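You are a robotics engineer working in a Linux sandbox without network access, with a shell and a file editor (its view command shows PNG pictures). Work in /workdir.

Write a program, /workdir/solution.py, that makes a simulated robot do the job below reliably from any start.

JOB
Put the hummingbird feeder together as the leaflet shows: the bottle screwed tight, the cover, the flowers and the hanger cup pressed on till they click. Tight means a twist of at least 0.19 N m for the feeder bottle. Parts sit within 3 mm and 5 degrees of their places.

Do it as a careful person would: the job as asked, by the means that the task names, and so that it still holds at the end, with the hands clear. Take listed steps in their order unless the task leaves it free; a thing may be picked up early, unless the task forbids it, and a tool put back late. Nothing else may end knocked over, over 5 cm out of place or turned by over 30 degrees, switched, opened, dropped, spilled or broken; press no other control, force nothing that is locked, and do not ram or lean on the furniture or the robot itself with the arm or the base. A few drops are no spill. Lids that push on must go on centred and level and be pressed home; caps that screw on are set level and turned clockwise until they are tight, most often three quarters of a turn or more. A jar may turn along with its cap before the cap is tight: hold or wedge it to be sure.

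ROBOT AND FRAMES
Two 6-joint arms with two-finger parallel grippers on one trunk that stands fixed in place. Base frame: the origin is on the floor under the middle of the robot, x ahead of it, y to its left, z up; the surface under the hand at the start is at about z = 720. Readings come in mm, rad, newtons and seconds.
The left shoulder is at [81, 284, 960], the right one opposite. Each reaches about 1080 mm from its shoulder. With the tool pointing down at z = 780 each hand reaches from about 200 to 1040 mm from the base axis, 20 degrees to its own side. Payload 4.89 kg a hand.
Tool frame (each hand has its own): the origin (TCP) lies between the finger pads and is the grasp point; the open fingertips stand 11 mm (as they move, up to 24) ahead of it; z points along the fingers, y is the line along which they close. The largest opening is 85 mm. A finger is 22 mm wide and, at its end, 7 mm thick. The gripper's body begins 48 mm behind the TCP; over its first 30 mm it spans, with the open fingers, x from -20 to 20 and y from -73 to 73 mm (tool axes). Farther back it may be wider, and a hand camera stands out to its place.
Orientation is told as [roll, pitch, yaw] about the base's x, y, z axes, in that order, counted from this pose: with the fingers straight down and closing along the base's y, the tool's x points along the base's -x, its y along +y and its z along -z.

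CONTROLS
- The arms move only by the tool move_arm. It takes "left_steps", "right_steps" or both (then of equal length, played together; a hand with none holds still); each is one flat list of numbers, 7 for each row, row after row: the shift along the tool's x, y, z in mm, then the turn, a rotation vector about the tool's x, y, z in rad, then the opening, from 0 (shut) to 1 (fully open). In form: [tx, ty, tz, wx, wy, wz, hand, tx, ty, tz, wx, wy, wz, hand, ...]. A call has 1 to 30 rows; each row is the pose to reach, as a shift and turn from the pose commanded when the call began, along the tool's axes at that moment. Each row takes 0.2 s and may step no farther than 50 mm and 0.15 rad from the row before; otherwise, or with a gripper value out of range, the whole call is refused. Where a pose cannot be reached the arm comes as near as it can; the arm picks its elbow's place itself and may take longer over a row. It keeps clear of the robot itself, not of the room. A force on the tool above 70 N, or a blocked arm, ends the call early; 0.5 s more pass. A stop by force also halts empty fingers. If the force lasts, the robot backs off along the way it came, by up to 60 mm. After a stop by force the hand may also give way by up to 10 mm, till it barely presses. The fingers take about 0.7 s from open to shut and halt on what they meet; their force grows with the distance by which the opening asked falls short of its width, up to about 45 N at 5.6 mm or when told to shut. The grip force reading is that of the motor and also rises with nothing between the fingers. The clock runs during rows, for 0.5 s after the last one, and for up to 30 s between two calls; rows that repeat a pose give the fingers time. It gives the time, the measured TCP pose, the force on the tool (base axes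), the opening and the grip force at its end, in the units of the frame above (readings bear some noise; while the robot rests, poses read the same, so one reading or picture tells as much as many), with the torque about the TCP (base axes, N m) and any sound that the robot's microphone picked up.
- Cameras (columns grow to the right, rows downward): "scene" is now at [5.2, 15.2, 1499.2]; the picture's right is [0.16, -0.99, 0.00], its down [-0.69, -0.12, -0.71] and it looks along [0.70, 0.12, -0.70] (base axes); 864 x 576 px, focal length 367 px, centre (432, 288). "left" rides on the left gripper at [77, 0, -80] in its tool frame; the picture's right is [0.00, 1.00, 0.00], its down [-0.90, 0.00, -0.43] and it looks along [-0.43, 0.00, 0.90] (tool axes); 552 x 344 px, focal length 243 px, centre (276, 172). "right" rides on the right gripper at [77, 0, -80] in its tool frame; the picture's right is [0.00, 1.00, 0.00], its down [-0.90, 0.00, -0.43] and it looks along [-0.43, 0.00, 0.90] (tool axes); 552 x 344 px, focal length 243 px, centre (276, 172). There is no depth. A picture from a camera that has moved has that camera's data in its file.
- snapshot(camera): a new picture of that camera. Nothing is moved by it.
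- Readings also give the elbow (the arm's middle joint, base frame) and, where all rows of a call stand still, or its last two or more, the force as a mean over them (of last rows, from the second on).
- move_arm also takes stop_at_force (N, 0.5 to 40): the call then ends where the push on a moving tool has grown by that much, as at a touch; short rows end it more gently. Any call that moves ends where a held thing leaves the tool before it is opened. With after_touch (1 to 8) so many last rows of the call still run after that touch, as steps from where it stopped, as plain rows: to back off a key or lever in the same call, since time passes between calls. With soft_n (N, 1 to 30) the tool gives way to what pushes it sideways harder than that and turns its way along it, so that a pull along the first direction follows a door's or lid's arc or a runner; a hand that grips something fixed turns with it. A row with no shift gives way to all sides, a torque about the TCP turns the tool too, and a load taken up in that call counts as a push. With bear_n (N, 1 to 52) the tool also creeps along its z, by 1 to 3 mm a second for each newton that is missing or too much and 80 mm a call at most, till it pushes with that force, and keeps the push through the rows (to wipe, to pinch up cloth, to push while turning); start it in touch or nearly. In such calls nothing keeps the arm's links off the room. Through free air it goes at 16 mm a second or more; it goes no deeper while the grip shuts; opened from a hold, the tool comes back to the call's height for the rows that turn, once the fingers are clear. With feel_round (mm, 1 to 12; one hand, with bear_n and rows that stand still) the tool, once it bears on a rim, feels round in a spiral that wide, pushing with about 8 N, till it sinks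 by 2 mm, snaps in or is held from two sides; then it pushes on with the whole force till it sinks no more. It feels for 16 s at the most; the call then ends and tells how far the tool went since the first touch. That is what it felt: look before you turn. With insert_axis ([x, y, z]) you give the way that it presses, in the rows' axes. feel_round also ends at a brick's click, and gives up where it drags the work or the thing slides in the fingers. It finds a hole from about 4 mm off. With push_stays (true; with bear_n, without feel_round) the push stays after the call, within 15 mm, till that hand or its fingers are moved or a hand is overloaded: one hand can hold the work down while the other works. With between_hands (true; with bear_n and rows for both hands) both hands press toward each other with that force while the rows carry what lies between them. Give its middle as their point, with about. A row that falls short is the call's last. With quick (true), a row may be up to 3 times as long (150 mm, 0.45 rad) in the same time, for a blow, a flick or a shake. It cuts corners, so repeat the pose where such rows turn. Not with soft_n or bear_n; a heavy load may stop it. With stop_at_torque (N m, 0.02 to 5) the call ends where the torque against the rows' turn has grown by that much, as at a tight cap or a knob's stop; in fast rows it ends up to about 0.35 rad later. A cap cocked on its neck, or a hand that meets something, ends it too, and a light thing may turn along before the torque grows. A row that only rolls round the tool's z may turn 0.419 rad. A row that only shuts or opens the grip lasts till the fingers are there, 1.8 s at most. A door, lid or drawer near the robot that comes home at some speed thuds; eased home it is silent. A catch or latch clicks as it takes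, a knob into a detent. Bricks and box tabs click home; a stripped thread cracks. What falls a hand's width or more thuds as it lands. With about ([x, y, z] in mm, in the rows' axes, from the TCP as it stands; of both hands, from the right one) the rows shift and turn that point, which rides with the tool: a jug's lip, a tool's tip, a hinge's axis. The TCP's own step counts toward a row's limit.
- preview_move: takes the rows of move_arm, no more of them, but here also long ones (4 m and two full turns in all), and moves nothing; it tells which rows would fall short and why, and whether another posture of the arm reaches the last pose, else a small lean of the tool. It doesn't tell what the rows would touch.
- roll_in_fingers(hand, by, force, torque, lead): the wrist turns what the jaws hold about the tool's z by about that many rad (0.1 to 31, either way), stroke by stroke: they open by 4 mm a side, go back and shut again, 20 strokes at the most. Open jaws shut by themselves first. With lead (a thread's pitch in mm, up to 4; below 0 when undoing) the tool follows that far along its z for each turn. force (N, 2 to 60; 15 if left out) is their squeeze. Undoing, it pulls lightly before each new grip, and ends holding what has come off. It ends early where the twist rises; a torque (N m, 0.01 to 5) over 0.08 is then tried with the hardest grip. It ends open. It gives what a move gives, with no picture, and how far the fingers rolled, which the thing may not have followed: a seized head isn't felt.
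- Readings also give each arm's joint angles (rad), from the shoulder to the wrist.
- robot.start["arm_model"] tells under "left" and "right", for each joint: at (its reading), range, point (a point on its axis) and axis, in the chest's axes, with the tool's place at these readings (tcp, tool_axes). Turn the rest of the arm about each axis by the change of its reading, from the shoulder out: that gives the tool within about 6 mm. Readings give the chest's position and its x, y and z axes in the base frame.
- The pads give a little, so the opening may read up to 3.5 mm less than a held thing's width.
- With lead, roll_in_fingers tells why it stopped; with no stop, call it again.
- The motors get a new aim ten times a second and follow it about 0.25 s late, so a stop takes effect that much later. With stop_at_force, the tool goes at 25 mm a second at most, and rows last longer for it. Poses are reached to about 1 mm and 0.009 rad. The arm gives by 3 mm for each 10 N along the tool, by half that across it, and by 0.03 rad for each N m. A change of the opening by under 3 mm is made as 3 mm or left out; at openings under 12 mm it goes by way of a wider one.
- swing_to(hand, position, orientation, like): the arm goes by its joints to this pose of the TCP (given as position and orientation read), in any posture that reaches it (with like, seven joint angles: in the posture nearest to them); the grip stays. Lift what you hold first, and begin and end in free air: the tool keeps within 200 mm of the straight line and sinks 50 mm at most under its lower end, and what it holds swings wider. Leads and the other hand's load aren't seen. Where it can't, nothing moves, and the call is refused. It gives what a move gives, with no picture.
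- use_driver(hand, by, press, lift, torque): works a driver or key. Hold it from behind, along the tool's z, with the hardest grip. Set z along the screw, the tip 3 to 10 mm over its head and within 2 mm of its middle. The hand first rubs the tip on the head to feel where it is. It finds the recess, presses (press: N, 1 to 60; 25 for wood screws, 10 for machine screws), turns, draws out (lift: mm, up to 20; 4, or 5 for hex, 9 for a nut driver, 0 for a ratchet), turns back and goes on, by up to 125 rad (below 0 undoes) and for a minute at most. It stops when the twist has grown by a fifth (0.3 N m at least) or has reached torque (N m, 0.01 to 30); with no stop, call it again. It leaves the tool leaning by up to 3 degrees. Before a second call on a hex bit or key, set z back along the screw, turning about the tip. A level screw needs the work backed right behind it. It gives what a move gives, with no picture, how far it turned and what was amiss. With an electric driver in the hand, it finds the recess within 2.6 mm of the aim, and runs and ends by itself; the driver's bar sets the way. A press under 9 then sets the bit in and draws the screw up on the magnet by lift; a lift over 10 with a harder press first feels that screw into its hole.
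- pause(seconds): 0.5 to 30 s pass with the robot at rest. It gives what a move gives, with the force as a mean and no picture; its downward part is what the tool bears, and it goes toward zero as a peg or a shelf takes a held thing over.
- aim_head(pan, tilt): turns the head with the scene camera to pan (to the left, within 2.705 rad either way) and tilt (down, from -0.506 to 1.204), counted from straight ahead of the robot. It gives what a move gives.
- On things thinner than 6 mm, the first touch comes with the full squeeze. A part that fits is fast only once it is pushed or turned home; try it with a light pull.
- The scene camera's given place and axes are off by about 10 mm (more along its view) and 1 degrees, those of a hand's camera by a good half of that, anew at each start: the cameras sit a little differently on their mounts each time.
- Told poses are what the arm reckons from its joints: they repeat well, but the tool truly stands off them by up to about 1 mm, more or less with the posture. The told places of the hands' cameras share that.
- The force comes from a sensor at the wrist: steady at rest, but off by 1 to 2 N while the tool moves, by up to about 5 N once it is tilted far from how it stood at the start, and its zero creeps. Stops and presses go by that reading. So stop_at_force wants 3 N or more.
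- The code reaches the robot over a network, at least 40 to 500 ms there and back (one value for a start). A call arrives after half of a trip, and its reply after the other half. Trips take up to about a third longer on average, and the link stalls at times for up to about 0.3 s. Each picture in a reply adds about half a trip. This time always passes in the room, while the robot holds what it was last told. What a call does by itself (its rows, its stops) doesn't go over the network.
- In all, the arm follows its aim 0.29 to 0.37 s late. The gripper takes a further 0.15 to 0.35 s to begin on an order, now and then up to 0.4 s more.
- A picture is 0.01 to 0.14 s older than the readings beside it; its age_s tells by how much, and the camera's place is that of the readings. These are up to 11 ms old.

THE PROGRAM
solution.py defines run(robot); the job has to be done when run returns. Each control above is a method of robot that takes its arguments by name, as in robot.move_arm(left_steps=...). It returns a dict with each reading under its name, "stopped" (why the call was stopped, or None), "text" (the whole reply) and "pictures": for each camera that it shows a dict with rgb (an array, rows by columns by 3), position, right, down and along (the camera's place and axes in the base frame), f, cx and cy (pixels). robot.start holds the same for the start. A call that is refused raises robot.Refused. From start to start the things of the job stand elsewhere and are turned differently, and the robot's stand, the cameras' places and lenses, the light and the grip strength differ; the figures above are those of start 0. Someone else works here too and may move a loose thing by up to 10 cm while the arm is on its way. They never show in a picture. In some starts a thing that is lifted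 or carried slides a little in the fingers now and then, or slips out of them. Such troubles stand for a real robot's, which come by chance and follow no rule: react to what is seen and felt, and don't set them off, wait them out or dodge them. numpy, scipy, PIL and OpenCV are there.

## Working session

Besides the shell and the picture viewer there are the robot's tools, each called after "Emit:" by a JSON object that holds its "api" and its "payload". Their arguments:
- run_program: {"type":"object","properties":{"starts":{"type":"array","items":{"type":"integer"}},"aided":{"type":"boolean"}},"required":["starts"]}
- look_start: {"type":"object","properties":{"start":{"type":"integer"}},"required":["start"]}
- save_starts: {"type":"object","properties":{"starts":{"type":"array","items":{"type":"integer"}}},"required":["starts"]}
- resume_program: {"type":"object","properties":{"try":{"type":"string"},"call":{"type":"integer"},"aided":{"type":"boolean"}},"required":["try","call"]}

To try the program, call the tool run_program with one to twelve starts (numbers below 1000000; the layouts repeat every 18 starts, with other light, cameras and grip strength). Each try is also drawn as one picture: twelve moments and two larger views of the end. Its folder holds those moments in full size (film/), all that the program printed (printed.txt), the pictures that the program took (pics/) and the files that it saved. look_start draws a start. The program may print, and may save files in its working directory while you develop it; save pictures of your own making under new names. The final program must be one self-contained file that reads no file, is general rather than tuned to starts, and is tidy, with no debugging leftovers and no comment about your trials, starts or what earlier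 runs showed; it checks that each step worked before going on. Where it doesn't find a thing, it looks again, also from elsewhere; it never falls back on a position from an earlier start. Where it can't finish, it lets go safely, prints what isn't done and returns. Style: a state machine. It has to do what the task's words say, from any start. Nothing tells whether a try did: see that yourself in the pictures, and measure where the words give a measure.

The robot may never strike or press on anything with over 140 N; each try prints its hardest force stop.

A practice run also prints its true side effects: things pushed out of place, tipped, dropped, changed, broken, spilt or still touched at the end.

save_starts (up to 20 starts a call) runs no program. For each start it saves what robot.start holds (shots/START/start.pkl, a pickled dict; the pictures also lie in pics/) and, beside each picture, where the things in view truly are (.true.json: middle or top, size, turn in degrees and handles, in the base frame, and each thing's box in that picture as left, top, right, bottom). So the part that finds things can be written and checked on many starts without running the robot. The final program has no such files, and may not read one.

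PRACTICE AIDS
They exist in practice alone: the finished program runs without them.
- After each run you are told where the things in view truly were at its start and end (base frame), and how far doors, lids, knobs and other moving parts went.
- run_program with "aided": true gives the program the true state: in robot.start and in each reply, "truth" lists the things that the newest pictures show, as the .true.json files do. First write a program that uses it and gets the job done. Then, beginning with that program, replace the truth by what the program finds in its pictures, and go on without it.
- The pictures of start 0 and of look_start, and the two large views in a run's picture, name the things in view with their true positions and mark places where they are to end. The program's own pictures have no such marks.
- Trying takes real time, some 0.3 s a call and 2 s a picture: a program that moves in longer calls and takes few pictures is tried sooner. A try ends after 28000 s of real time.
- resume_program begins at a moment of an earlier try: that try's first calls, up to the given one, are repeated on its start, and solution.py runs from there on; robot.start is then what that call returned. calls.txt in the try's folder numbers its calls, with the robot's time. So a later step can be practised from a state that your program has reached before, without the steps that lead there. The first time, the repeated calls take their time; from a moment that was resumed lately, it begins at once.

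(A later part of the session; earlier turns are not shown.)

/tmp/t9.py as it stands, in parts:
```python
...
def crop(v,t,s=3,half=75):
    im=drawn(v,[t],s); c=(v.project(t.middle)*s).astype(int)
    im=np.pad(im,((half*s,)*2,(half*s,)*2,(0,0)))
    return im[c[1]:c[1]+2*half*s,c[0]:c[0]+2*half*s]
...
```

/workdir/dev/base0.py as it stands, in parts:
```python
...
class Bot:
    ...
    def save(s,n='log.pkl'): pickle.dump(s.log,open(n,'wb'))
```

Emit:
{"api": "run_program", "payload": {"starts": [8005,8006,8007,8008,8009,8010,8011,8012,8013,8014,8015,8016]}}

```text
start 8005: the program ran to its end; ended at 1044 s after 410 calls; force stops 0; side effects: none; picture: runs/071_start8005/film.png
truly, at the start (base frame, mm): feeder dish middle [927.0, 114.0, 733.0], turned -169.0 degrees; feeder cover middle [713.0, 323.0, 736.0], turned 102.0 degrees; feeder flower middle [743.0, 76.0, 732.0], turned 13.0 degrees; feeder flower middle [968.0, -197.0, 732.0], turned 59.0 degrees; feeder flower middle [742.0, -117.0, 732.0], turned 74.0 degrees; feeder flower middle [789.0, -12.0, 732.0], turned 94.0 degrees; feeder bottle middle [731.0, -310.0, 748.0], turned -78.0 degrees; hanger cup middle [908.0, 309.0, 744.0], turned 32.0 degrees; flower block middle [665.0, -100.0, 729.0], turned -106.0 degrees; bottle block middle [910.0, -70.0, 732.0], turned -90.0 degrees
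truly, at the end (base frame, mm): feeder dish middle [622.0, 139.0, 733.0], turned 176.0 degrees; feeder cover middle [622.0, 139.0, 756.0], turned 86.0 degrees; feeder flower middle [649.0, 108.0, 754.0], turned -1.0 degrees; feeder flower middle [653.0, 166.0, 754.0], turned 57.0 degrees; feeder flower middle [595.0, 170.0, 754.0], turned -119.0 degrees; feeder flower middle [591.0, 112.0, 754.0], turned 90.0 degrees; feeder bottle middle [622.0, 139.0, 831.0], turned -105.0 degrees; hanger cup middle [622.0, 139.0, 931.0], turned -90.0 degrees
lift: the dish has slipped out of the fingers
the cover is pressed home
the flower is pressed home
the flower is pressed home
the flower is pressed home
the flower is pressed home
the bottle is in the collar
the bottle took 3.0 turns and 0.34 N m; it stands -0.1 mm off its seat
the cup is pressed home
the feeder is put together

start 8006: the program ran to its end; ended at 677 s after 279 calls; force stops 0; side effects: none; picture: runs/071_start8006/film.png
truly, at the start (base frame, mm): feeder dish middle [783.0, 223.0, 733.0], turned 72.0 degrees; feeder cover middle [771.0, 580.0, 736.0], turned -19.0 degrees; feeder flower middle [727.0, 402.0, 732.0], turned -167.0 degrees; feeder flower middle [981.0, 43.0, 732.0], turned 61.0 degrees; feeder flower middle [818.0, -210.0, 732.0], turned 127.0 degrees; feeder flower middle [690.0, 29.0, 732.0], turned 78.0 degrees; feeder bottle middle [969.0, 400.0, 748.0], turned 18.0 degrees; hanger cup middle [863.0, 457.0, 744.0], turned 85.0 degrees; flower block middle [775.0, -15.0, 729.0], turned -90.0 degrees; bottle block middle [910.0, 30.0, 732.0], turned -90.0 degrees
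truly, at the end (base frame, mm): feeder dish middle [643.0, 166.0, 733.0], turned 61.0 degrees; feeder cover middle [643.0, 166.0, 756.0], turned -30.0 degrees; feeder flower middle [683.0, 177.0, 754.0], turned 177.0 degrees; feeder flower middle [632.0, 206.0, 754.0], turned -177.0 degrees; feeder flower middle [654.0, 127.0, 754.0], turned -150.0 degrees; feeder flower middle [604.0, 155.0, 754.0], turned 78.0 degrees; feeder bottle middle [643.0, 166.0, 831.0], turned 88.0 degrees; hanger cup middle [643.0, 166.0, 931.0], turned -90.0 degrees
the cover is pressed home
the flower is pressed home
the flower is pressed home
the flower is pressed home
the flower is pressed home
the bottle is in the collar
the bottle took 3.0 turns and 0.34 N m; it stands +0.7 mm off its seat
the cup is pressed home
the feeder is put together

start 8007: the program ran to its end; ended at 922 s after 392 calls; force stops 0; side effects: none; picture: runs/071_start8007/film.png
truly, at the start (base frame, mm): feeder dish middle [881.0, 47.0, 733.0], turned 101.0 degrees; feeder cover middle [889.0, 296.0, 736.0], turned 143.0 degrees; feeder flower middle [876.0, -302.0, 732.0], turned -132.0 degrees; feeder flower middle [560.0, -274.0, 732.0], turned -75.0 degrees; feeder flower middle [667.0, 0.0, 732.0], turned 170.0 degrees; feeder flower middle [760.0, -262.0, 732.0], turned -90.0 degrees; feeder bottle middle [871.0, -188.0, 748.0], turned 101.0 degrees; hanger cup middle [541.0, 284.0, 744.0], turned 95.0 degrees; flower block middle [725.0, -165.0, 729.0], turned -90.0 degrees
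truly, at the end (base frame, mm): feeder dish middle [662.0, 135.0, 733.0], turned 99.0 degrees; feeder cover middle [662.0, 135.0, 756.0], turned 130.0 degrees; feeder flower middle [665.0, 176.0, 754.0], turned -37.0 degrees; feeder flower middle [621.0, 139.0, 754.0], turned -66.0 degrees; feeder flower middle [658.0, 94.0, 754.0], turned -153.0 degrees; feeder flower middle [702.0, 131.0, 754.0], turned -66.0 degrees; feeder bottle middle [662.0, 135.0, 831.0], turned -96.0 degrees; hanger cup middle [662.0, 135.0, 931.0], turned -90.0 degrees
lay_down: the dish has slipped out of the fingers
lift: the cover has slipped out of the fingers
the cover is pressed home
the flower is pressed home
the flower is pressed home
the flower is pressed home
the flower is pressed home
the bottle is in the collar
the bottle took 3.0 turns and 0.34 N m; it stands +0.0 mm off its seat
the cup is pressed home
the feeder is put together

start 8008: the program ran to its end; ended at 729 s after 303 calls; force stops 0; side effects: none; picture: runs/071_start8008/film.png
truly, at the start (base frame, mm): feeder dish middle [704.0, 251.0, 733.0], turned 96.0 degrees; feeder cover middle [747.0, 497.0, 736.0], turned -91.0 degrees; feeder flower middle [802.0, 126.0, 732.0], turned -92.0 degrees; feeder flower middle [888.0, 182.0, 732.0], turned -15.0 degrees; feeder flower middle [660.0, -60.0, 732.0], turned 146.0 degrees; feeder flower middle [525.0, 154.0, 732.0], turned -144.0 degrees; feeder bottle middle [1017.0, 65.0, 748.0], turned 9.0 degrees; hanger cup middle [814.0, 612.0, 744.0], turned -13.0 degrees; flower block middle [725.0, -15.0, 729.0], turned -90.0 degrees
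truly, at the end (base frame, mm): feeder dish middle [705.0, 249.0, 733.0], turned 93.0 degrees; feeder cover middle [705.0, 249.0, 756.0], turned -86.0 degrees; feeder flower middle [736.0, 222.0, 754.0], turned -98.0 degrees; feeder flower middle [732.0, 280.0, 754.0], turned 3.0 degrees; feeder flower middle [678.0, 219.0, 754.0], turned 177.0 degrees; feeder flower middle [675.0, 276.0, 754.0], turned -38.0 degrees; feeder bottle middle [705.0, 249.0, 831.0], turned 78.0 degrees; hanger cup middle [705.0, 249.0, 931.0], turned -90.0 degrees
the cover is pressed home
the flower is pressed home
the flower is pressed home
the flower is pressed home
the flower is pressed home
the bottle is in the collar
the bottle took 3.0 turns and 0.40 N m; it stands +0.2 mm off its seat
the cup is pressed home
the feeder is put together

start 8009: the program ran to its end; ended at 672 s after 276 calls; force stops 0; side effects: none; picture: runs/071_start8009/film.png
truly, at the start (base frame, mm): feeder dish middle [880.0, 195.0, 733.0], turned 92.0 degrees; feeder cover middle [751.0, 414.0, 736.0], turned -47.0 degrees; feeder flower middle [582.0, 51.0, 732.0], turned -157.0 degrees; feeder flower middle [730.0, 158.0, 732.0], turned 157.0 degrees; feeder flower middle [724.0, 30.0, 732.0], turned 168.0 degrees; feeder flower middle [815.0, 71.0, 732.0], turned -27.0 degrees; feeder bottle middle [991.0, 15.0, 748.0], turned 5.0 degrees; hanger cup middle [766.0, 575.0, 744.0], turned -49.0 degrees; flower block middle [775.0, -65.0, 729.0], turned -90.0 degrees; bottle block middle [910.0, -20.0, 732.0], turned -90.0 degrees
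truly, at the end (base frame, mm): feeder dish middle [625.0, -102.0, 733.0], turned 79.0 degrees; feeder cover middle [625.0, -102.0, 756.0], turned -71.0 degrees; feeder flower middle [661.0, -120.0, 754.0], turned -155.0 degrees; feeder flower middle [588.0, -84.0, 754.0], turned 146.0 degrees; feeder flower middle [606.0, -139.0, 754.0], turned -156.0 degrees; feeder flower middle [643.0, -66.0, 754.0], turned -101.0 degrees; feeder bottle middle [625.0, -102.0, 831.0], turned 67.0 degrees; hanger cup middle [625.0, -102.0, 931.0], turned 90.0 degrees
the cover is pressed home
the flower is pressed home
the flower is pressed home
the flower is pressed home
the flower is pressed home
the bottle is in the collar
the bottle took 3.0 turns and 0.34 N m; it stands -0.3 mm off its seat
the cup is pressed home
the feeder is put together

start 8010: the program ran to its end; ended at 698 s after 265 calls; force stops 0; side effects: none; picture: runs/071_start8010/film.png
truly, at the start (base frame, mm): feeder dish middle [889.0, 127.0, 733.0], turned -84.0 degrees; feeder cover middle [624.0, 499.0, 736.0], turned 126.0 degrees; feeder flower middle [762.0, 29.0, 732.0], turned 82.0 degrees; feeder flower middle [931.0, -176.0, 732.0], turned 179.0 degrees; feeder flower middle [880.0, -151.0, 732.0], turned -11.0 degrees; feeder flower middle [672.0, -232.0, 732.0], turned 130.0 degrees; feeder bottle middle [685.0, 131.0, 748.0], turned -125.0 degrees; hanger cup middle [800.0, 313.0, 744.0], turned -146.0 degrees; flower block middle [725.0, -115.0, 729.0], turned -90.0 degrees; bottle block middle [860.0, -70.0, 732.0], turned -90.0 degrees
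truly, at the end (base frame, mm): feeder dish middle [582.0, 19.0, 733.0], turned -101.0 degrees; feeder cover middle [582.0, 19.0, 756.0], turned 108.0 degrees; feeder flower middle [619.0, 0.0, 754.0], turned 76.0 degrees; feeder flower middle [564.0, -18.0, 754.0], turned -125.0 degrees; feeder flower middle [600.0, 55.0, 754.0], turned 19.0 degrees; feeder flower middle [545.0, 37.0, 754.0], turned 133.0 degrees; feeder bottle middle [582.0, 19.0, 831.0], turned 86.0 degrees; hanger cup middle [582.0, 19.0, 931.0], turned 90.0 degrees
the cover is pressed home
the flower is pressed home
the flower is pressed home
the flower is pressed home
the flower is pressed home
the bottle is in the collar
the bottle took 3.0 turns and 0.34 N m; it stands +0.2 mm off its seat
the cup is pressed home
the feeder is put together

start 8011: the program ran to its end; ended at 701 s after 272 calls; force stops 0; side effects: none; picture: runs/071_start8011/film.png
truly, at the start (base frame, mm): feeder dish middle [723.0, 312.0, 733.0], turned -47.0 degrees; feeder cover middle [956.0, 282.0, 736.0], turned 78.0 degrees; feeder flower middle [657.0, 18.0, 732.0], turned 119.0 degrees; feeder flower middle [852.0, -332.0, 732.0], turned 161.0 degrees; feeder flower middle [703.0, -181.0, 732.0], turned 139.0 degrees; feeder flower middle [926.0, -310.0, 732.0], turned -144.0 degrees; feeder bottle middle [957.0, 37.0, 748.0], turned -23.0 degrees; hanger cup middle [891.0, 513.0, 744.0], turned 153.0 degrees; flower block middle [825.0, -165.0, 729.0], turned -90.0 degrees
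truly, at the end (base frame, mm): feeder dish middle [659.0, 158.0, 733.0], turned -64.0 degrees; feeder cover middle [659.0, 158.0, 756.0], turned 57.0 degrees; feeder flower middle [699.0, 166.0, 754.0], turned 146.0 degrees; feeder flower middle [668.0, 118.0, 754.0], turned -126.0 degrees; feeder flower middle [619.0, 150.0, 754.0], turned 146.0 degrees; feeder flower middle [651.0, 198.0, 754.0], turned -67.0 degrees; feeder bottle middle [659.0, 158.0, 831.0], turned -97.0 degrees; hanger cup middle [659.0, 158.0, 931.0], turned 90.0 degrees
the cover is pressed home
the flower is pressed home
the flower is pressed home
the flower is pressed home
the flower is pressed home
the bottle is in the collar
the bottle took 3.0 turns and 0.36 N m; it stands -0.2 mm off its seat
the cup is pressed home
the feeder is put together

start 8012: the program ran to its end; ended at 767 s after 287 calls; force stops 0; side effects: none; picture: runs/071_start8012/film.png
truly, at the start (base frame, mm): feeder dish middle [791.0, 122.0, 733.0], turned -118.0 degrees; feeder cover middle [582.0, 233.0, 736.0], turned 150.0 degrees; feeder flower middle [627.0, 14.0, 732.0], turned -56.0 degrees; feeder flower middle [912.0, -231.0, 732.0], turned -18.0 degrees; feeder flower middle [763.0, -250.0, 732.0], turned -86.0 degrees; feeder flower middle [613.0, -238.0, 732.0], turned -41.0 degrees; feeder bottle middle [833.0, -338.0, 748.0], turned 65.0 degrees; hanger cup middle [796.0, 435.0, 744.0], turned -42.0 degrees; flower block middle [675.0, -165.0, 729.0], turned -90.0 degrees; bottle block middle [810.0, -120.0, 732.0], turned -90.0 degrees
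truly, at the end (base frame, mm): feeder dish middle [742.0, 105.0, 733.0], turned -141.0 degrees; feeder cover middle [742.0, 105.0, 756.0], turned 159.0 degrees; feeder flower middle [759.0, 68.0, 754.0], turned -72.0 degrees; feeder flower middle [779.0, 122.0, 754.0], turned -11.0 degrees; feeder flower middle [725.0, 142.0, 754.0], turned -113.0 degrees; feeder flower middle [705.0, 88.0, 754.0], turned -40.0 degrees; feeder bottle middle [742.0, 105.0, 831.0], turned 83.0 degrees; hanger cup middle [742.0, 105.0, 931.0], turned 90.0 degrees
the cover is pressed home
the flower is pressed home
the flower is pressed home
the flower is pressed home
the flower is pressed home
the bottle is in the collar
the bottle took 3.0 turns and 0.35 N m; it stands +0.4 mm off its seat
the cup is pressed home
the feeder is put together

start 8013: the program ran to its end; ended at 773 s after 325 calls; force stops 0; side effects: none; picture: runs/071_start8013/film.png
truly, at the start (base frame, mm): feeder dish middle [822.0, 170.0, 733.0], turned 30.0 degrees; feeder cover middle [627.0, 278.0, 736.0], turned 4.0 degrees; feeder flower middle [905.0, -144.0, 732.0], turned 136.0 degrees; feeder flower middle [896.0, -1.0, 732.0], turned -67.0 degrees; feeder flower middle [677.0, 16.0, 732.0], turned 159.0 degrees; feeder flower middle [841.0, -229.0, 732.0], turned 47.0 degrees; feeder bottle middle [744.0, -81.0, 748.0], turned 1.0 degrees; hanger cup middle [647.0, 158.0, 744.0], turned 165.0 degrees; flower block middle [675.0, -115.0, 729.0], turned -90.0 degrees; bottle block middle [810.0, -70.0, 732.0], turned -90.0 degrees
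truly, at the end (base frame, mm): feeder dish middle [542.0, 39.0, 733.0], turned 14.0 degrees; feeder cover middle [542.0, 39.0, 756.0], turned -16.0 degrees; feeder flower middle [506.0, 19.0, 754.0], turned 132.0 degrees; feeder flower middle [522.0, 75.0, 754.0], turned -99.0 degrees; feeder flower middle [561.0, 3.0, 754.0], turned 84.0 degrees; feeder flower middle [578.0, 58.0, 754.0], turned 59.0 degrees; feeder bottle middle [542.0, 39.0, 831.0], turned 85.0 degrees; hanger cup middle [542.0, 39.0, 931.0], turned 90.0 degrees
the cover is pressed home
the flower is pressed home
the flower is pressed home
the flower is pressed home
the flower is pressed home
the bottle is in the collar
the bottle took 3.0 turns and 0.34 N m; it stands +0.3 mm off its seat
the cup is pressed home
the feeder is put together

start 8014: the program ran to its end; ended at 708 s after 306 calls; force stops 0; side effects: none; picture: runs/071_start8014/film.png
truly, at the start (base frame, mm): feeder dish middle [775.0, 20.0, 733.0], turned -109.0 degrees; feeder cover middle [911.0, 243.0, 736.0], turned 166.0 degrees; feeder flower middle [1030.0, -131.0, 732.0], turned -121.0 degrees; feeder flower middle [650.0, -157.0, 732.0], turned -179.0 degrees; feeder flower middle [934.0, -173.0, 732.0], turned -112.0 degrees; feeder flower middle [665.0, -294.0, 732.0], turned 77.0 degrees; feeder bottle middle [918.0, -307.0, 748.0], turned 142.0 degrees; hanger cup middle [678.0, 334.0, 744.0], turned -18.0 degrees; flower block middle [725.0, -215.0, 729.0], turned -90.0 degrees; bottle block middle [860.0, -170.0, 732.0], turned -90.0 degrees
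truly, at the end (base frame, mm): feeder dish middle [661.0, 55.0, 733.0], turned -82.0 degrees; feeder cover middle [661.0, 55.0, 756.0], turned 157.0 degrees; feeder flower middle [676.0, 17.0, 754.0], turned -22.0 degrees; feeder flower middle [623.0, 39.0, 754.0], turned 176.0 degrees; feeder flower middle [646.0, 93.0, 754.0], turned -66.0 degrees; feeder flower middle [699.0, 70.0, 754.0], turned 76.0 degrees; feeder bottle middle [661.0, 55.0, 831.0], turned -94.0 degrees; hanger cup middle [661.0, 55.0, 931.0], turned 90.0 degrees
the cover is pressed home
the flower is pressed home
the flower is pressed home
the flower is pressed home
the flower is pressed home
the bottle is in the collar
the bottle took 3.0 turns and 0.34 N m; it stands +0.7 mm off its seat
the cup is pressed home
the feeder is put together

start 8015: the program ran to its end; ended at 824 s after 328 calls; force stops 0; side effects: none; picture: runs/071_start8015/film.png
truly, at the start (base frame, mm): feeder dish middle [803.0, 206.0, 733.0], turned -91.0 degrees; feeder cover middle [669.0, 433.0, 736.0], turned -47.0 degrees; feeder flower middle [624.0, 202.0, 732.0], turned 90.0 degrees; feeder flower middle [984.0, 120.0, 732.0], turned -40.0 degrees; feeder flower middle [638.0, 73.0, 732.0], turned 48.0 degrees; feeder flower middle [670.0, 135.0, 732.0], turned -133.0 degrees; feeder bottle middle [847.0, -151.0, 748.0], turned -164.0 degrees; hanger cup middle [854.0, 394.0, 744.0], turned 95.0 degrees; flower block middle [725.0, -15.0, 729.0], turned -90.0 degrees; bottle block middle [860.0, 30.0, 732.0], turned -90.0 degrees
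truly, at the end (base frame, mm): feeder dish middle [581.0, -61.0, 733.0], turned -103.0 degrees; feeder cover middle [581.0, -61.0, 756.0], turned -73.0 degrees; feeder flower middle [617.0, -80.0, 754.0], turned 88.0 degrees; feeder flower middle [561.0, -97.0, 754.0], turned -135.0 degrees; feeder flower middle [600.0, -25.0, 754.0], turned -28.0 degrees; feeder flower middle [544.0, -42.0, 754.0], turned -140.0 degrees; feeder bottle middle [581.0, -61.0, 831.0], turned -94.0 degrees; hanger cup middle [581.0, -61.0, 931.0], turned 89.0 degrees
mount: the cover has slipped out of the fingers
the cover is pressed home
the flower is pressed home
the flower is pressed home
the flower is pressed home
the flower is pressed home
the bottle is in the collar
the bottle took 3.0 turns and 0.34 N m; it stands +1.3 mm off its seat
the cup is pressed home
the feeder is put together

start 8016: the program ran to its end; ended at 658 s after 276 calls; force stops 0; side effects: none; picture: runs/071_start8016/film.png
truly, at the start (base frame, mm): feeder dish middle [615.0, 234.0, 733.0], turned 123.0 degrees; feeder cover middle [840.0, 360.0, 736.0], turned 81.0 degrees; feeder flower middle [890.0, 86.0, 732.0], turned -163.0 degrees; feeder flower middle [795.0, -217.0, 732.0], turned 119.0 degrees; feeder flower middle [882.0, 143.0, 732.0], turned 129.0 degrees; feeder flower middle [650.0, -118.0, 732.0], turned -126.0 degrees; feeder bottle middle [943.0, -50.0, 748.0], turned 53.0 degrees; hanger cup middle [797.0, 185.0, 744.0], turned 109.0 degrees; flower block middle [676.0, -154.0, 729.0], turned -107.0 degrees; bottle block middle [810.0, -70.0, 732.0], turned -90.0 degrees
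truly, at the end (base frame, mm): feeder dish middle [662.0, 82.0, 733.0], turned 101.0 degrees; feeder cover middle [662.0, 82.0, 756.0], turned 70.0 degrees; feeder flower middle [625.0, 65.0, 754.0], turned -137.0 degrees; feeder flower middle [699.0, 100.0, 754.0], turned 121.0 degrees; feeder flower middle [680.0, 45.0, 754.0], turned 123.0 degrees; feeder flower middle [645.0, 119.0, 754.0], turned -155.0 degrees; feeder bottle middle [662.0, 82.0, 831.0], turned 87.0 degrees; hanger cup middle [662.0, 82.0, 931.0], turned 90.0 degrees
the cover is pressed home
the flower is pressed home
the flower is pressed home
the flower is pressed home
the flower is pressed home
the bottle is in the collar
the bottle took 3.0 turns and 0.35 N m; it stands +0.2 mm off its seat
the cup is pressed home
the feeder is put together
```

```bash
cd /workdir; md5sum solution.py versions/v13/solution.py; wc -l solution.py; ls; ls -dt tries/* 2>/dev/null | head -15
```

```text
76418b196ec68f1f17f48a5c8ef3dca6  solution.py
76418b196ec68f1f17f48a5c8ef3dca6  versions/v13/solution.py
2165 solution.py
dev
pics
runs
shots
solution.py
start0
versions
```

```bash
cd /workdir; ls -t runs | head -20; ls runs/$(ls -t runs | head -1) | head -40
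```

```text
071_start8005
071_start8007
071_start8015
071_start8013
071_start8008
071_start8012
071_start8010
071_start8014
071_start8011
071_start8009
071_start8016
071_start8006
070_start12
070_start7018
070_start3021
067_start7025
067_start7023
067_start7017
067_start7019
067_start7018
calls.txt
film
film.png
pics
printed.txt
solution.py
```

Emit:
{"api": "run_program", "payload": {"starts": [8017,8018,8019,8020,8021,8022]}}

```text
start 8017: the program ran to its end; ended at 664 s after 266 calls; force stops 0; side effects: none; picture: runs/072_start8017/film.png
truly, at the start (base frame, mm): feeder dish middle [715.0, 197.0, 733.0], turned 88.0 degrees; feeder cover middle [737.0, 383.0, 736.0], turned 30.0 degrees; feeder flower middle [864.0, 276.0, 732.0], turned 54.0 degrees; feeder flower middle [786.0, 57.0, 732.0], turned 145.0 degrees; feeder flower middle [672.0, -41.0, 729.0], turned -28.0 degrees; feeder flower middle [796.0, -141.0, 732.0], turned -63.0 degrees; feeder bottle middle [958.0, 153.0, 748.0], turned -63.0 degrees; hanger cup middle [701.0, 607.0, 744.0], turned -135.0 degrees; flower block middle [716.0, -45.0, 729.0], turned -93.0 degrees; bottle block middle [860.0, 30.0, 732.0], turned -90.0 degrees
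truly, at the end (base frame, mm): feeder dish middle [715.0, 194.0, 733.0], turned 86.0 degrees; feeder cover middle [715.0, 194.0, 756.0], turned 26.0 degrees; feeder flower middle [702.0, 156.0, 754.0], turned 106.0 degrees; feeder flower middle [754.0, 181.0, 754.0], turned 148.0 degrees; feeder flower middle [728.0, 233.0, 754.0], turned -26.0 degrees; feeder flower middle [676.0, 208.0, 754.0], turned -115.0 degrees; feeder bottle middle [715.0, 194.0, 831.0], turned 85.0 degrees; hanger cup middle [715.0, 194.0, 931.0], turned 90.0 degrees
the cover is pressed home
the flower is pressed home
the flower is pressed home
the flower is pressed home
the flower is pressed home
the bottle is in the collar
the bottle took 3.0 turns and 0.34 N m; it stands +0.5 mm off its seat
the cup is pressed home
the feeder is put together

start 8018: the program ran to its end; ended at 893 s after 318 calls; force stops 0; side effects: none; picture: runs/072_start8018/film.png
truly, at the start (base frame, mm): feeder dish middle [678.0, 305.0, 733.0], turned 107.0 degrees; feeder cover middle [910.0, 396.0, 736.0], turned 71.0 degrees; feeder flower middle [883.0, 41.0, 732.0], turned 91.0 degrees; feeder flower middle [739.0, -87.0, 732.0], turned 47.0 degrees; feeder flower middle [1022.0, 233.0, 732.0], turned 122.0 degrees; feeder flower middle [886.0, -94.0, 732.0], turned 55.0 degrees; feeder bottle middle [737.0, 33.0, 748.0], turned 11.0 degrees; hanger cup middle [855.0, 532.0, 744.0], turned -114.0 degrees; flower block middle [825.0, -15.0, 729.0], turned -90.0 degrees
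truly, at the end (base frame, mm): feeder dish middle [638.0, 217.0, 733.0], turned 97.0 degrees; feeder cover middle [638.0, 217.0, 756.0], turned 67.0 degrees; feeder flower middle [654.0, 180.0, 754.0], turned 42.0 degrees; feeder flower middle [601.0, 202.0, 754.0], turned 43.0 degrees; feeder flower middle [623.0, 255.0, 754.0], turned -77.0 degrees; feeder flower middle [676.0, 233.0, 754.0], turned 61.0 degrees; feeder bottle middle [638.0, 217.0, 831.0], turned -94.0 degrees; hanger cup middle [638.0, 217.0, 931.0], turned 98.0 degrees
lift: the cover has slipped out of the fingers
the cover is pressed home
the flower is pressed home
the flower is pressed home
the flower is pressed home
the flower is pressed home
the bottle is in the collar
the bottle took 3.0 turns and 0.35 N m; it stands +0.4 mm off its seat
the cup is pressed home
the feeder is put together

start 8019: the program ran to its end; ended at 885 s after 322 calls; force stops 0; side effects: none; picture: runs/072_start8019/film.png
truly, at the start (base frame, mm): feeder dish middle [845.0, 159.0, 733.0], turned -80.0 degrees; feeder cover middle [851.0, 348.0, 736.0], turned -92.0 degrees; feeder flower middle [659.0, 111.0, 732.0], turned -91.0 degrees; feeder flower middle [630.0, 60.0, 732.0], turned 135.0 degrees; feeder flower middle [864.0, -193.0, 732.0], turned 96.0 degrees; feeder flower middle [599.0, -71.0, 732.0], turned 35.0 degrees; feeder bottle middle [801.0, -92.0, 748.0], turned 17.0 degrees; hanger cup middle [702.0, 512.0, 744.0], turned 172.0 degrees; flower block middle [725.0, -65.0, 729.0], turned -90.0 degrees; bottle block middle [860.0, -20.0, 732.0], turned -90.0 degrees
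truly, at the end (base frame, mm): feeder dish middle [661.0, 253.0, 733.0], turned -64.0 degrees; feeder cover middle [661.0, 253.0, 756.0], turned -94.0 degrees; feeder flower middle [634.0, 284.0, 754.0], turned -98.0 degrees; feeder flower middle [688.0, 222.0, 754.0], turned 116.0 degrees; feeder flower middle [692.0, 280.0, 754.0], turned 146.0 degrees; feeder flower middle [630.0, 227.0, 754.0], turned 30.0 degrees; feeder bottle middle [661.0, 253.0, 831.0], turned -98.0 degrees; hanger cup middle [661.0, 253.0, 931.0], turned -98.0 degrees
lift: the cover has slipped out of the fingers
the cover is pressed home
the flower is pressed home
the flower is pressed home
the flower is pressed home
the flower is pressed home
the bottle is in the collar
the bottle took 3.0 turns and 0.34 N m; it stands +0.2 mm off its seat
the cup is pressed home
the feeder is put together

start 8020: the program ran to its end; ended at 633 s after 268 calls; force stops 0; side effects: none; picture: runs/072_start8020/film.png
truly, at the start (base frame, mm): feeder dish middle [807.0, 234.0, 733.0], turned -168.0 degrees; feeder cover middle [627.0, 523.0, 736.0], turned -162.0 degrees; feeder flower middle [805.0, 21.0, 732.0], turned 83.0 degrees; feeder flower middle [650.0, -203.0, 732.0], turned -35.0 degrees; feeder flower middle [889.0, -174.0, 732.0], turned 147.0 degrees; feeder flower middle [650.0, -19.0, 732.0], turned 138.0 degrees; feeder bottle middle [736.0, -269.0, 749.0], turned -158.0 degrees; hanger cup middle [624.0, 274.0, 744.0], turned -100.0 degrees; flower block middle [725.0, -115.0, 729.0], turned -90.0 degrees; bottle block middle [860.0, -70.0, 732.0], turned -90.0 degrees; leaflet middle [1046.0, 349.0, 853.0], turned -96.0 degrees
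truly, at the end (base frame, mm): feeder dish middle [682.0, 119.0, 733.0], turned 179.0 degrees; feeder cover middle [682.0, 119.0, 756.0], turned 179.0 degrees; feeder flower middle [711.0, 89.0, 754.0], turned 94.0 degrees; feeder flower middle [653.0, 91.0, 754.0], turned -25.0 degrees; feeder flower middle [712.0, 147.0, 754.0], turned 164.0 degrees; feeder flower middle [654.0, 149.0, 754.0], turned 88.0 degrees; feeder bottle middle [682.0, 119.0, 831.0], turned -50.0 degrees; hanger cup middle [682.0, 119.0, 931.0], turned 75.0 degrees
the cover is pressed home
the flower is pressed home
the flower is pressed home
the flower is pressed home
the flower is pressed home
the bottle is in the collar
the bottle took 3.0 turns and 0.35 N m; it stands +1.6 mm off its seat
the cup is pressed home
the feeder is put together

start 8021: the program ran to its end; ended at 683 s after 284 calls; force stops 0; side effects: none; picture: runs/072_start8021/film.png
truly, at the start (base frame, mm): feeder dish middle [911.0, 177.0, 733.0], turned -174.0 degrees; feeder cover middle [890.0, 401.0, 736.0], turned 111.0 degrees; feeder flower middle [852.0, -263.0, 732.0], turned -176.0 degrees; feeder flower middle [725.0, 142.0, 732.0], turned -166.0 degrees; feeder flower middle [962.0, 13.0, 732.0], turned 45.0 degrees; feeder flower middle [699.0, -116.0, 732.0], turned 107.0 degrees; feeder bottle middle [693.0, 19.0, 748.0], turned -100.0 degrees; hanger cup middle [759.0, 265.0, 744.0], turned -177.0 degrees; flower block middle [825.0, -115.0, 729.0], turned -90.0 degrees
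truly, at the end (base frame, mm): feeder dish middle [602.0, 200.0, 733.0], turned 178.0 degrees; feeder cover middle [602.0, 200.0, 756.0], turned 86.0 degrees; feeder flower middle [629.0, 170.0, 754.0], turned 145.0 degrees; feeder flower middle [575.0, 231.0, 754.0], turned -169.0 degrees; feeder flower middle [633.0, 227.0, 754.0], turned -59.0 degrees; feeder flower middle [572.0, 173.0, 754.0], turned 118.0 degrees; feeder bottle middle [602.0, 200.0, 831.0], turned 85.0 degrees; hanger cup middle [602.0, 200.0, 931.0], turned 89.0 degrees
the cover is pressed home
the flower is pressed home
the flower is pressed home
the flower is pressed home
the flower is pressed home
the bottle is in the collar
the bottle took 3.0 turns and 0.36 N m; it stands -0.6 mm off its seat
the cup is pressed home
the feeder is put together

start 8022: the program ran to its end; ended at 820 s after 333 calls; force stops 0; side effects: none; picture: runs/072_start8022/film.png
truly, at the start (base frame, mm): feeder dish middle [877.0, 156.0, 733.0], turned 88.0 degrees; feeder cover middle [937.0, 390.0, 736.0], turned -160.0 degrees; feeder flower middle [697.0, -173.0, 732.0], turned -27.0 degrees; feeder flower middle [672.0, -66.0, 732.0], turned -105.0 degrees; feeder flower middle [884.0, -206.0, 732.0], turned 124.0 degrees; feeder flower middle [855.0, -97.0, 732.0], turned -151.0 degrees; feeder bottle middle [1054.0, -129.0, 748.0], turned 5.0 degrees; hanger cup middle [840.0, 550.0, 744.0], turned -150.0 degrees; flower block middle [775.0, -65.0, 729.0], turned -90.0 degrees; bottle block middle [910.0, -20.0, 732.0], turned -90.0 degrees
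truly, at the end (base frame, mm): feeder dish middle [644.0, 99.0, 733.0], turned 99.0 degrees; feeder cover middle [644.0, 99.0, 756.0], turned -172.0 degrees; feeder flower middle [668.0, 132.0, 754.0], turned -8.0 degrees; feeder flower middle [619.0, 67.0, 754.0], turned -85.0 degrees; feeder flower middle [677.0, 75.0, 754.0], turned 107.0 degrees; feeder flower middle [611.0, 124.0, 754.0], turned 178.0 degrees; feeder bottle middle [644.0, 99.0, 831.0], turned -135.0 degrees; hanger cup middle [644.0, 99.0, 931.0], turned 129.0 degrees
the cover is pressed home
the flower is pressed home
the flower is pressed home
the flower is pressed home
the flower is pressed home
the bottle is in the collar
the bottle took 3.0 turns and 0.35 N m; it stands +1.7 mm off its seat
mount: the cup has slipped out of the fingers
the cup is pressed home
the feeder is put together
```

View /workdir/runs/072_start8022/film.png

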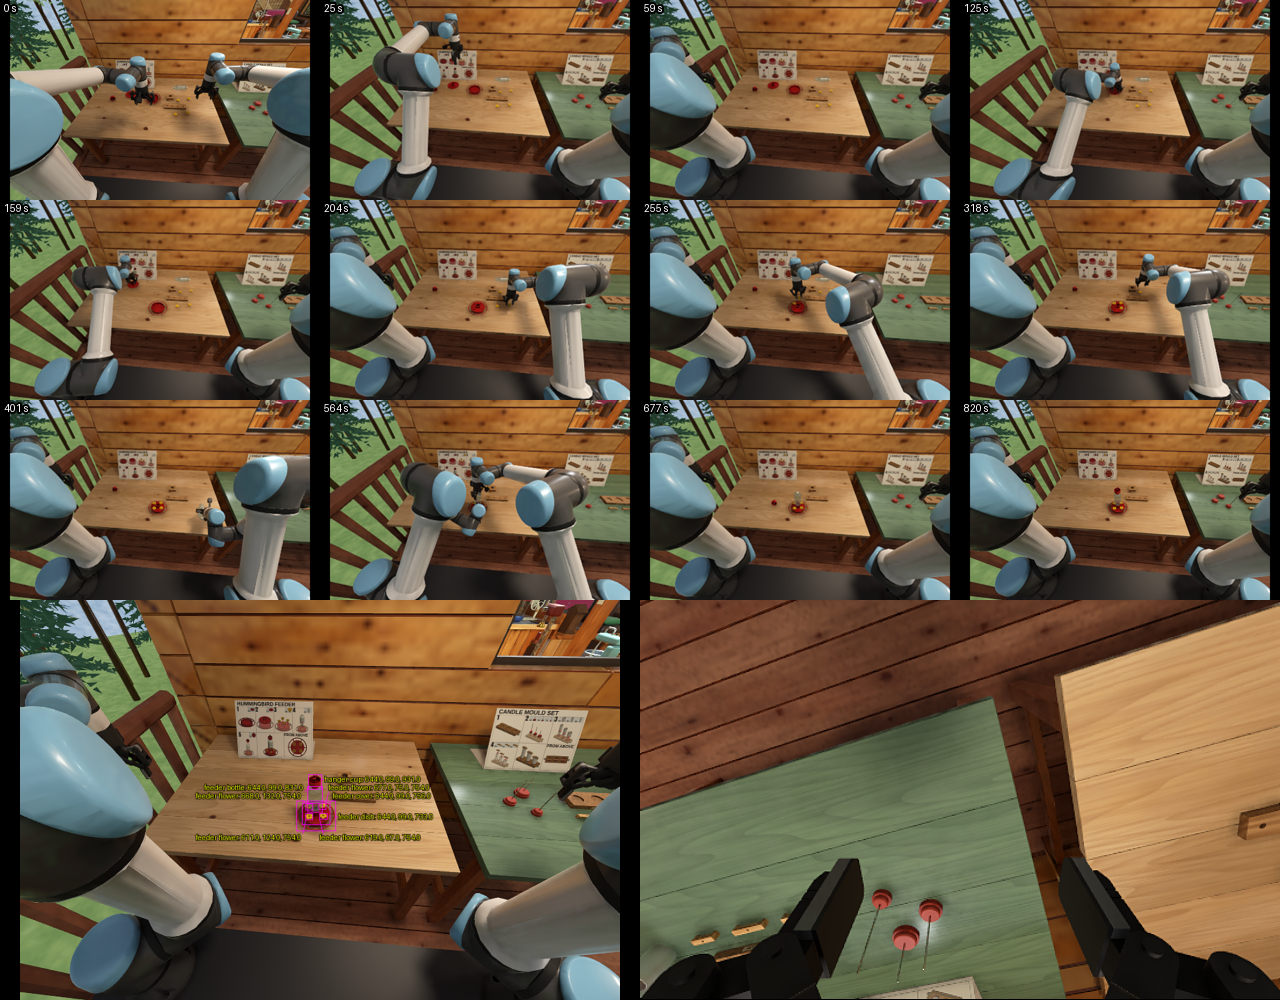

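```bash
cd /workdir; ls runs/072_start8022/film; python3 -c "
from PIL import Image
print(Image.open('runs/072_start8022/film.png').size)"; for d in runs/071_* runs/072_*; do echo "== $d: $(grep -c -i slip $d/printed.txt) slips; $(tail -1 $d/printed.txt)"; grep -i slip $d/printed.txt; done
```

```text
00_0s.png
01_25s.png
02_59s.png
03_125s.png
04_159s.png
05_204s.png
06_255s.png
07_318s.png
08_401s.png
09_564s.png
10_677s.png
11_820s.png
(1280, 1000)
== runs/071_start8005: 1 slips; the feeder is put together
lift: the dish has slipped out of the fingers
== runs/071_start8006: 0 slips; the feeder is put together
== runs/071_start8007: 2 slips; the feeder is put together
lay_down: the dish has slipped out of the fingers
lift: the cover has slipped out of the fingers
== runs/071_start8008: 0 slips; the feeder is put together
== runs/071_start8009: 0 slips; the feeder is put together
== runs/071_start8010: 0 slips; the feeder is put together
== runs/071_start8011: 0 slips; the feeder is put together
== runs/071_start8012: 0 slips; the feeder is put together
== runs/071_start8013: 0 slips; the feeder is put together
== runs/071_start8014: 0 slips; the feeder is put together
== runs/071_start8015: 1 slips; the feeder is put together
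mount: the cover has slipped out of the fingers
== runs/071_start8016: 0 slips; the feeder is put together
== runs/072_start8017: 0 slips; the feeder is put together
== runs/072_start8018: 1 slips; the feeder is put together
lift: the cover has slipped out of the fingers
== runs/072_start8019: 1 slips; the feeder is put together
lift: the cover has slipped out of the fingers
== runs/072_start8020: 0 slips; the feeder is put together
== runs/072_start8021: 0 slips; the feeder is put together
== runs/072_start8022: 1 slips; the feeder is put together
mount: the cup has slipped out of the fingers
```

```bash
cd /workdir; cat > /tmp/ends.py <<'E'
import glob, os
import numpy as np
from PIL import Image, ImageDraw
dirs = sorted(glob.glob('runs/071_*') + glob.glob('runs/072_*'))
W = 300
sheet = Image.new('RGB', (6 * W, 3 * W))
for i, d in enumerate(dirs):
    last = sorted(glob.glob(d + '/film/*.png'))[-1]
    im = Image.open(last).convert('RGB')
    big = np.array(Image.open(d + '/film.png').convert('RGB')).astype(int)[600:, 20:620]
    m = (big[..., 0] > 220) & (big[..., 1] < 60) & (big[..., 2] > 220)
    ys, xs = np.nonzero(m)
    s = im.size[0] / 600
    cx, cy = (np.median(xs) * s, (ys.min() + ys.max()) / 2 * s) if len(xs) else (im.size[0] / 2, im.size[1] / 2)
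    h = 60
    t = im.crop((int(cx - h), int(cy - h), int(cx + h), int(cy + h))).resize((W, W), Image.LANCZOS)
    ImageDraw.Draw(t).text((4, 4), d[-4:], fill='white')
    sheet.paste(t, (i % 6 * W, i // 6 * W))
sheet.save('/tmp/ends_v13.png')
E
python3 /tmp/ends.py; python3 -m py_compile solution.py && echo compiles; grep -nE "open\(|truth|pickle|imwrite|\.save\(" solution.py | head; md5sum solution.py runs/072_start8022/solution.py
```

```text
compiles
76418b196ec68f1f17f48a5c8ef3dca6  solution.py
76418b196ec68f1f17f48a5c8ef3dca6  runs/072_start8022/solution.py
```

View /tmp/ends_v13.png

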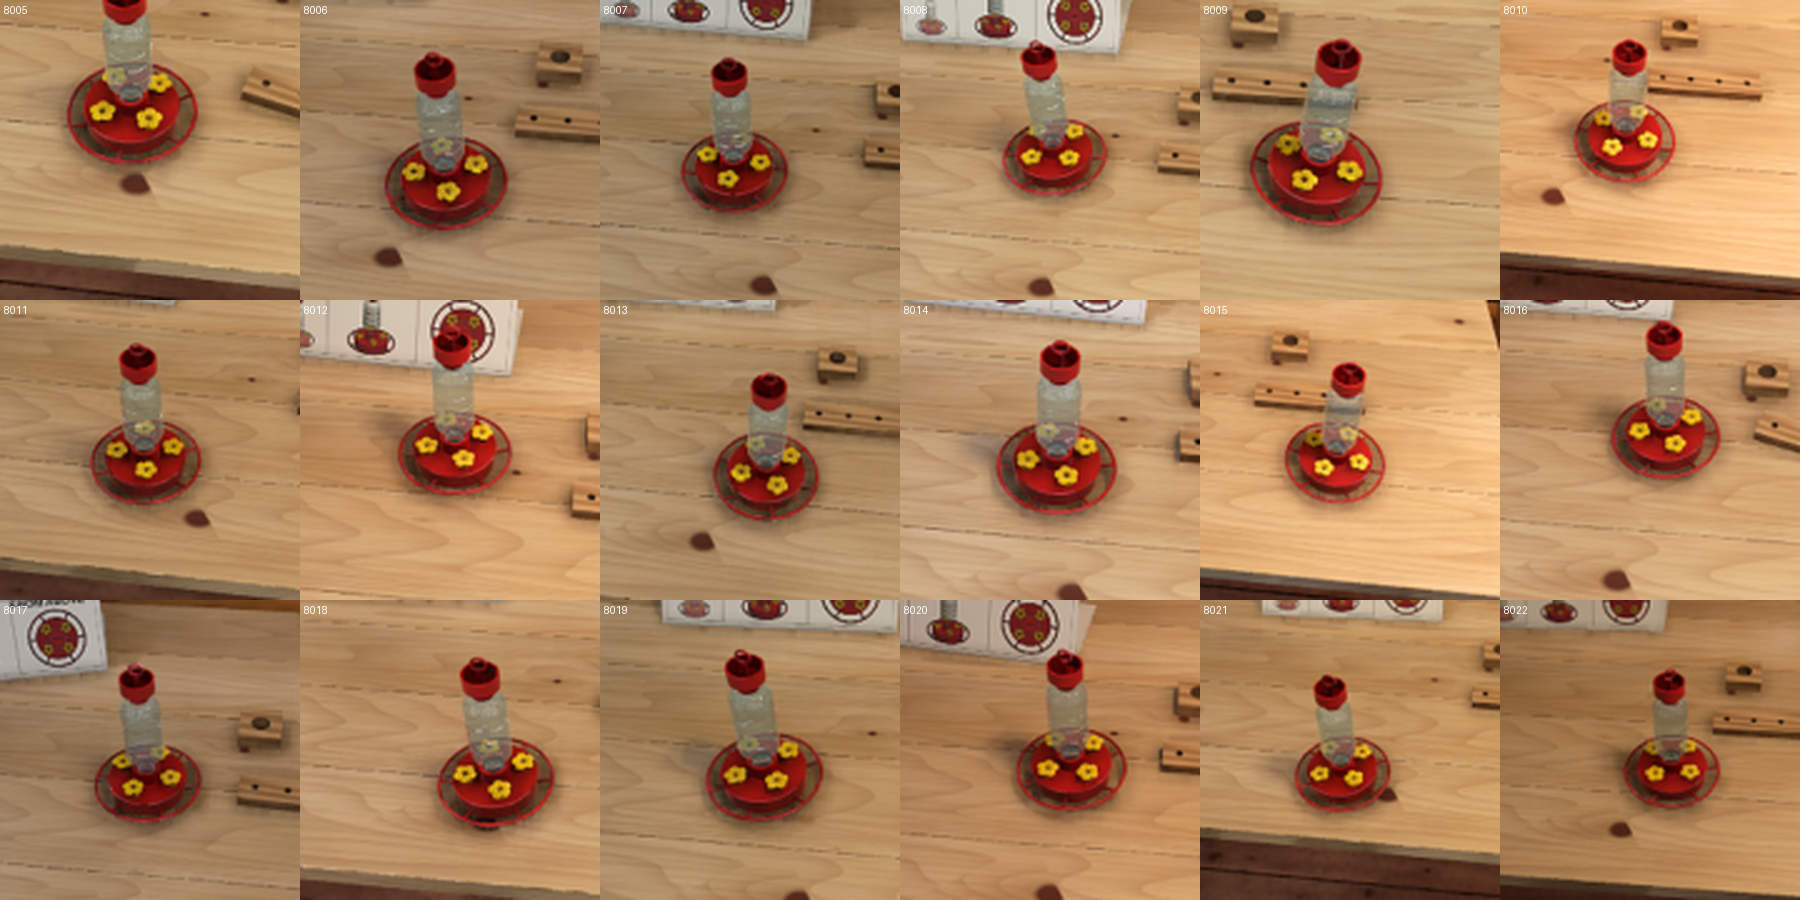

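```bash
cd /workdir; cat > /tmp/blk.py <<'E'
import glob
from PIL import Image, ImageDraw
sheet = Image.new('RGB', (6 * 320, 4 * 240))
for r, d in enumerate(['runs/071_start8005', 'runs/071_start8016']):
    for i, f in enumerate(sorted(glob.glob(d + '/film/*.png'))):
        im = Image.open(f).convert('RGB')
        w, h = im.size
        t = im.crop((int(w * .33), int(h * .3), int(w * .73), int(h * .75))).resize((320, 240), Image.LANCZOS)
        ImageDraw.Draw(t).text((4, 4), d[-4:] + ' ' + f.split('/')[-1], fill='white')
        sheet.paste(t, (i % 6 * 320, (2 * r + i // 6) * 240))
sheet.save('/tmp/blk.png')
E
python3 /tmp/blk.py; cat runs/071_start8005/printed.txt; echo; cat runs/071_start8016/printed.txt; ls runs/071_start8016
```

```text
lift: the dish has slipped out of the fingers
the cover is pressed home
the flower is pressed home
the flower is pressed home
the flower is pressed home
the flower is pressed home
the bottle is in the collar
the bottle took 3.0 turns and 0.34 N m; it stands -0.1 mm off its seat
the cup is pressed home
the feeder is put together

the cover is pressed home
the flower is pressed home
the flower is pressed home
the flower is pressed home
the flower is pressed home
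the bottle is in the collar
the bottle took 3.0 turns and 0.35 N m; it stands +0.2 mm off its seat
the cup is pressed home
the feeder is put together
calls.txt
film
film.png
pics
printed.txt
solution.py
```

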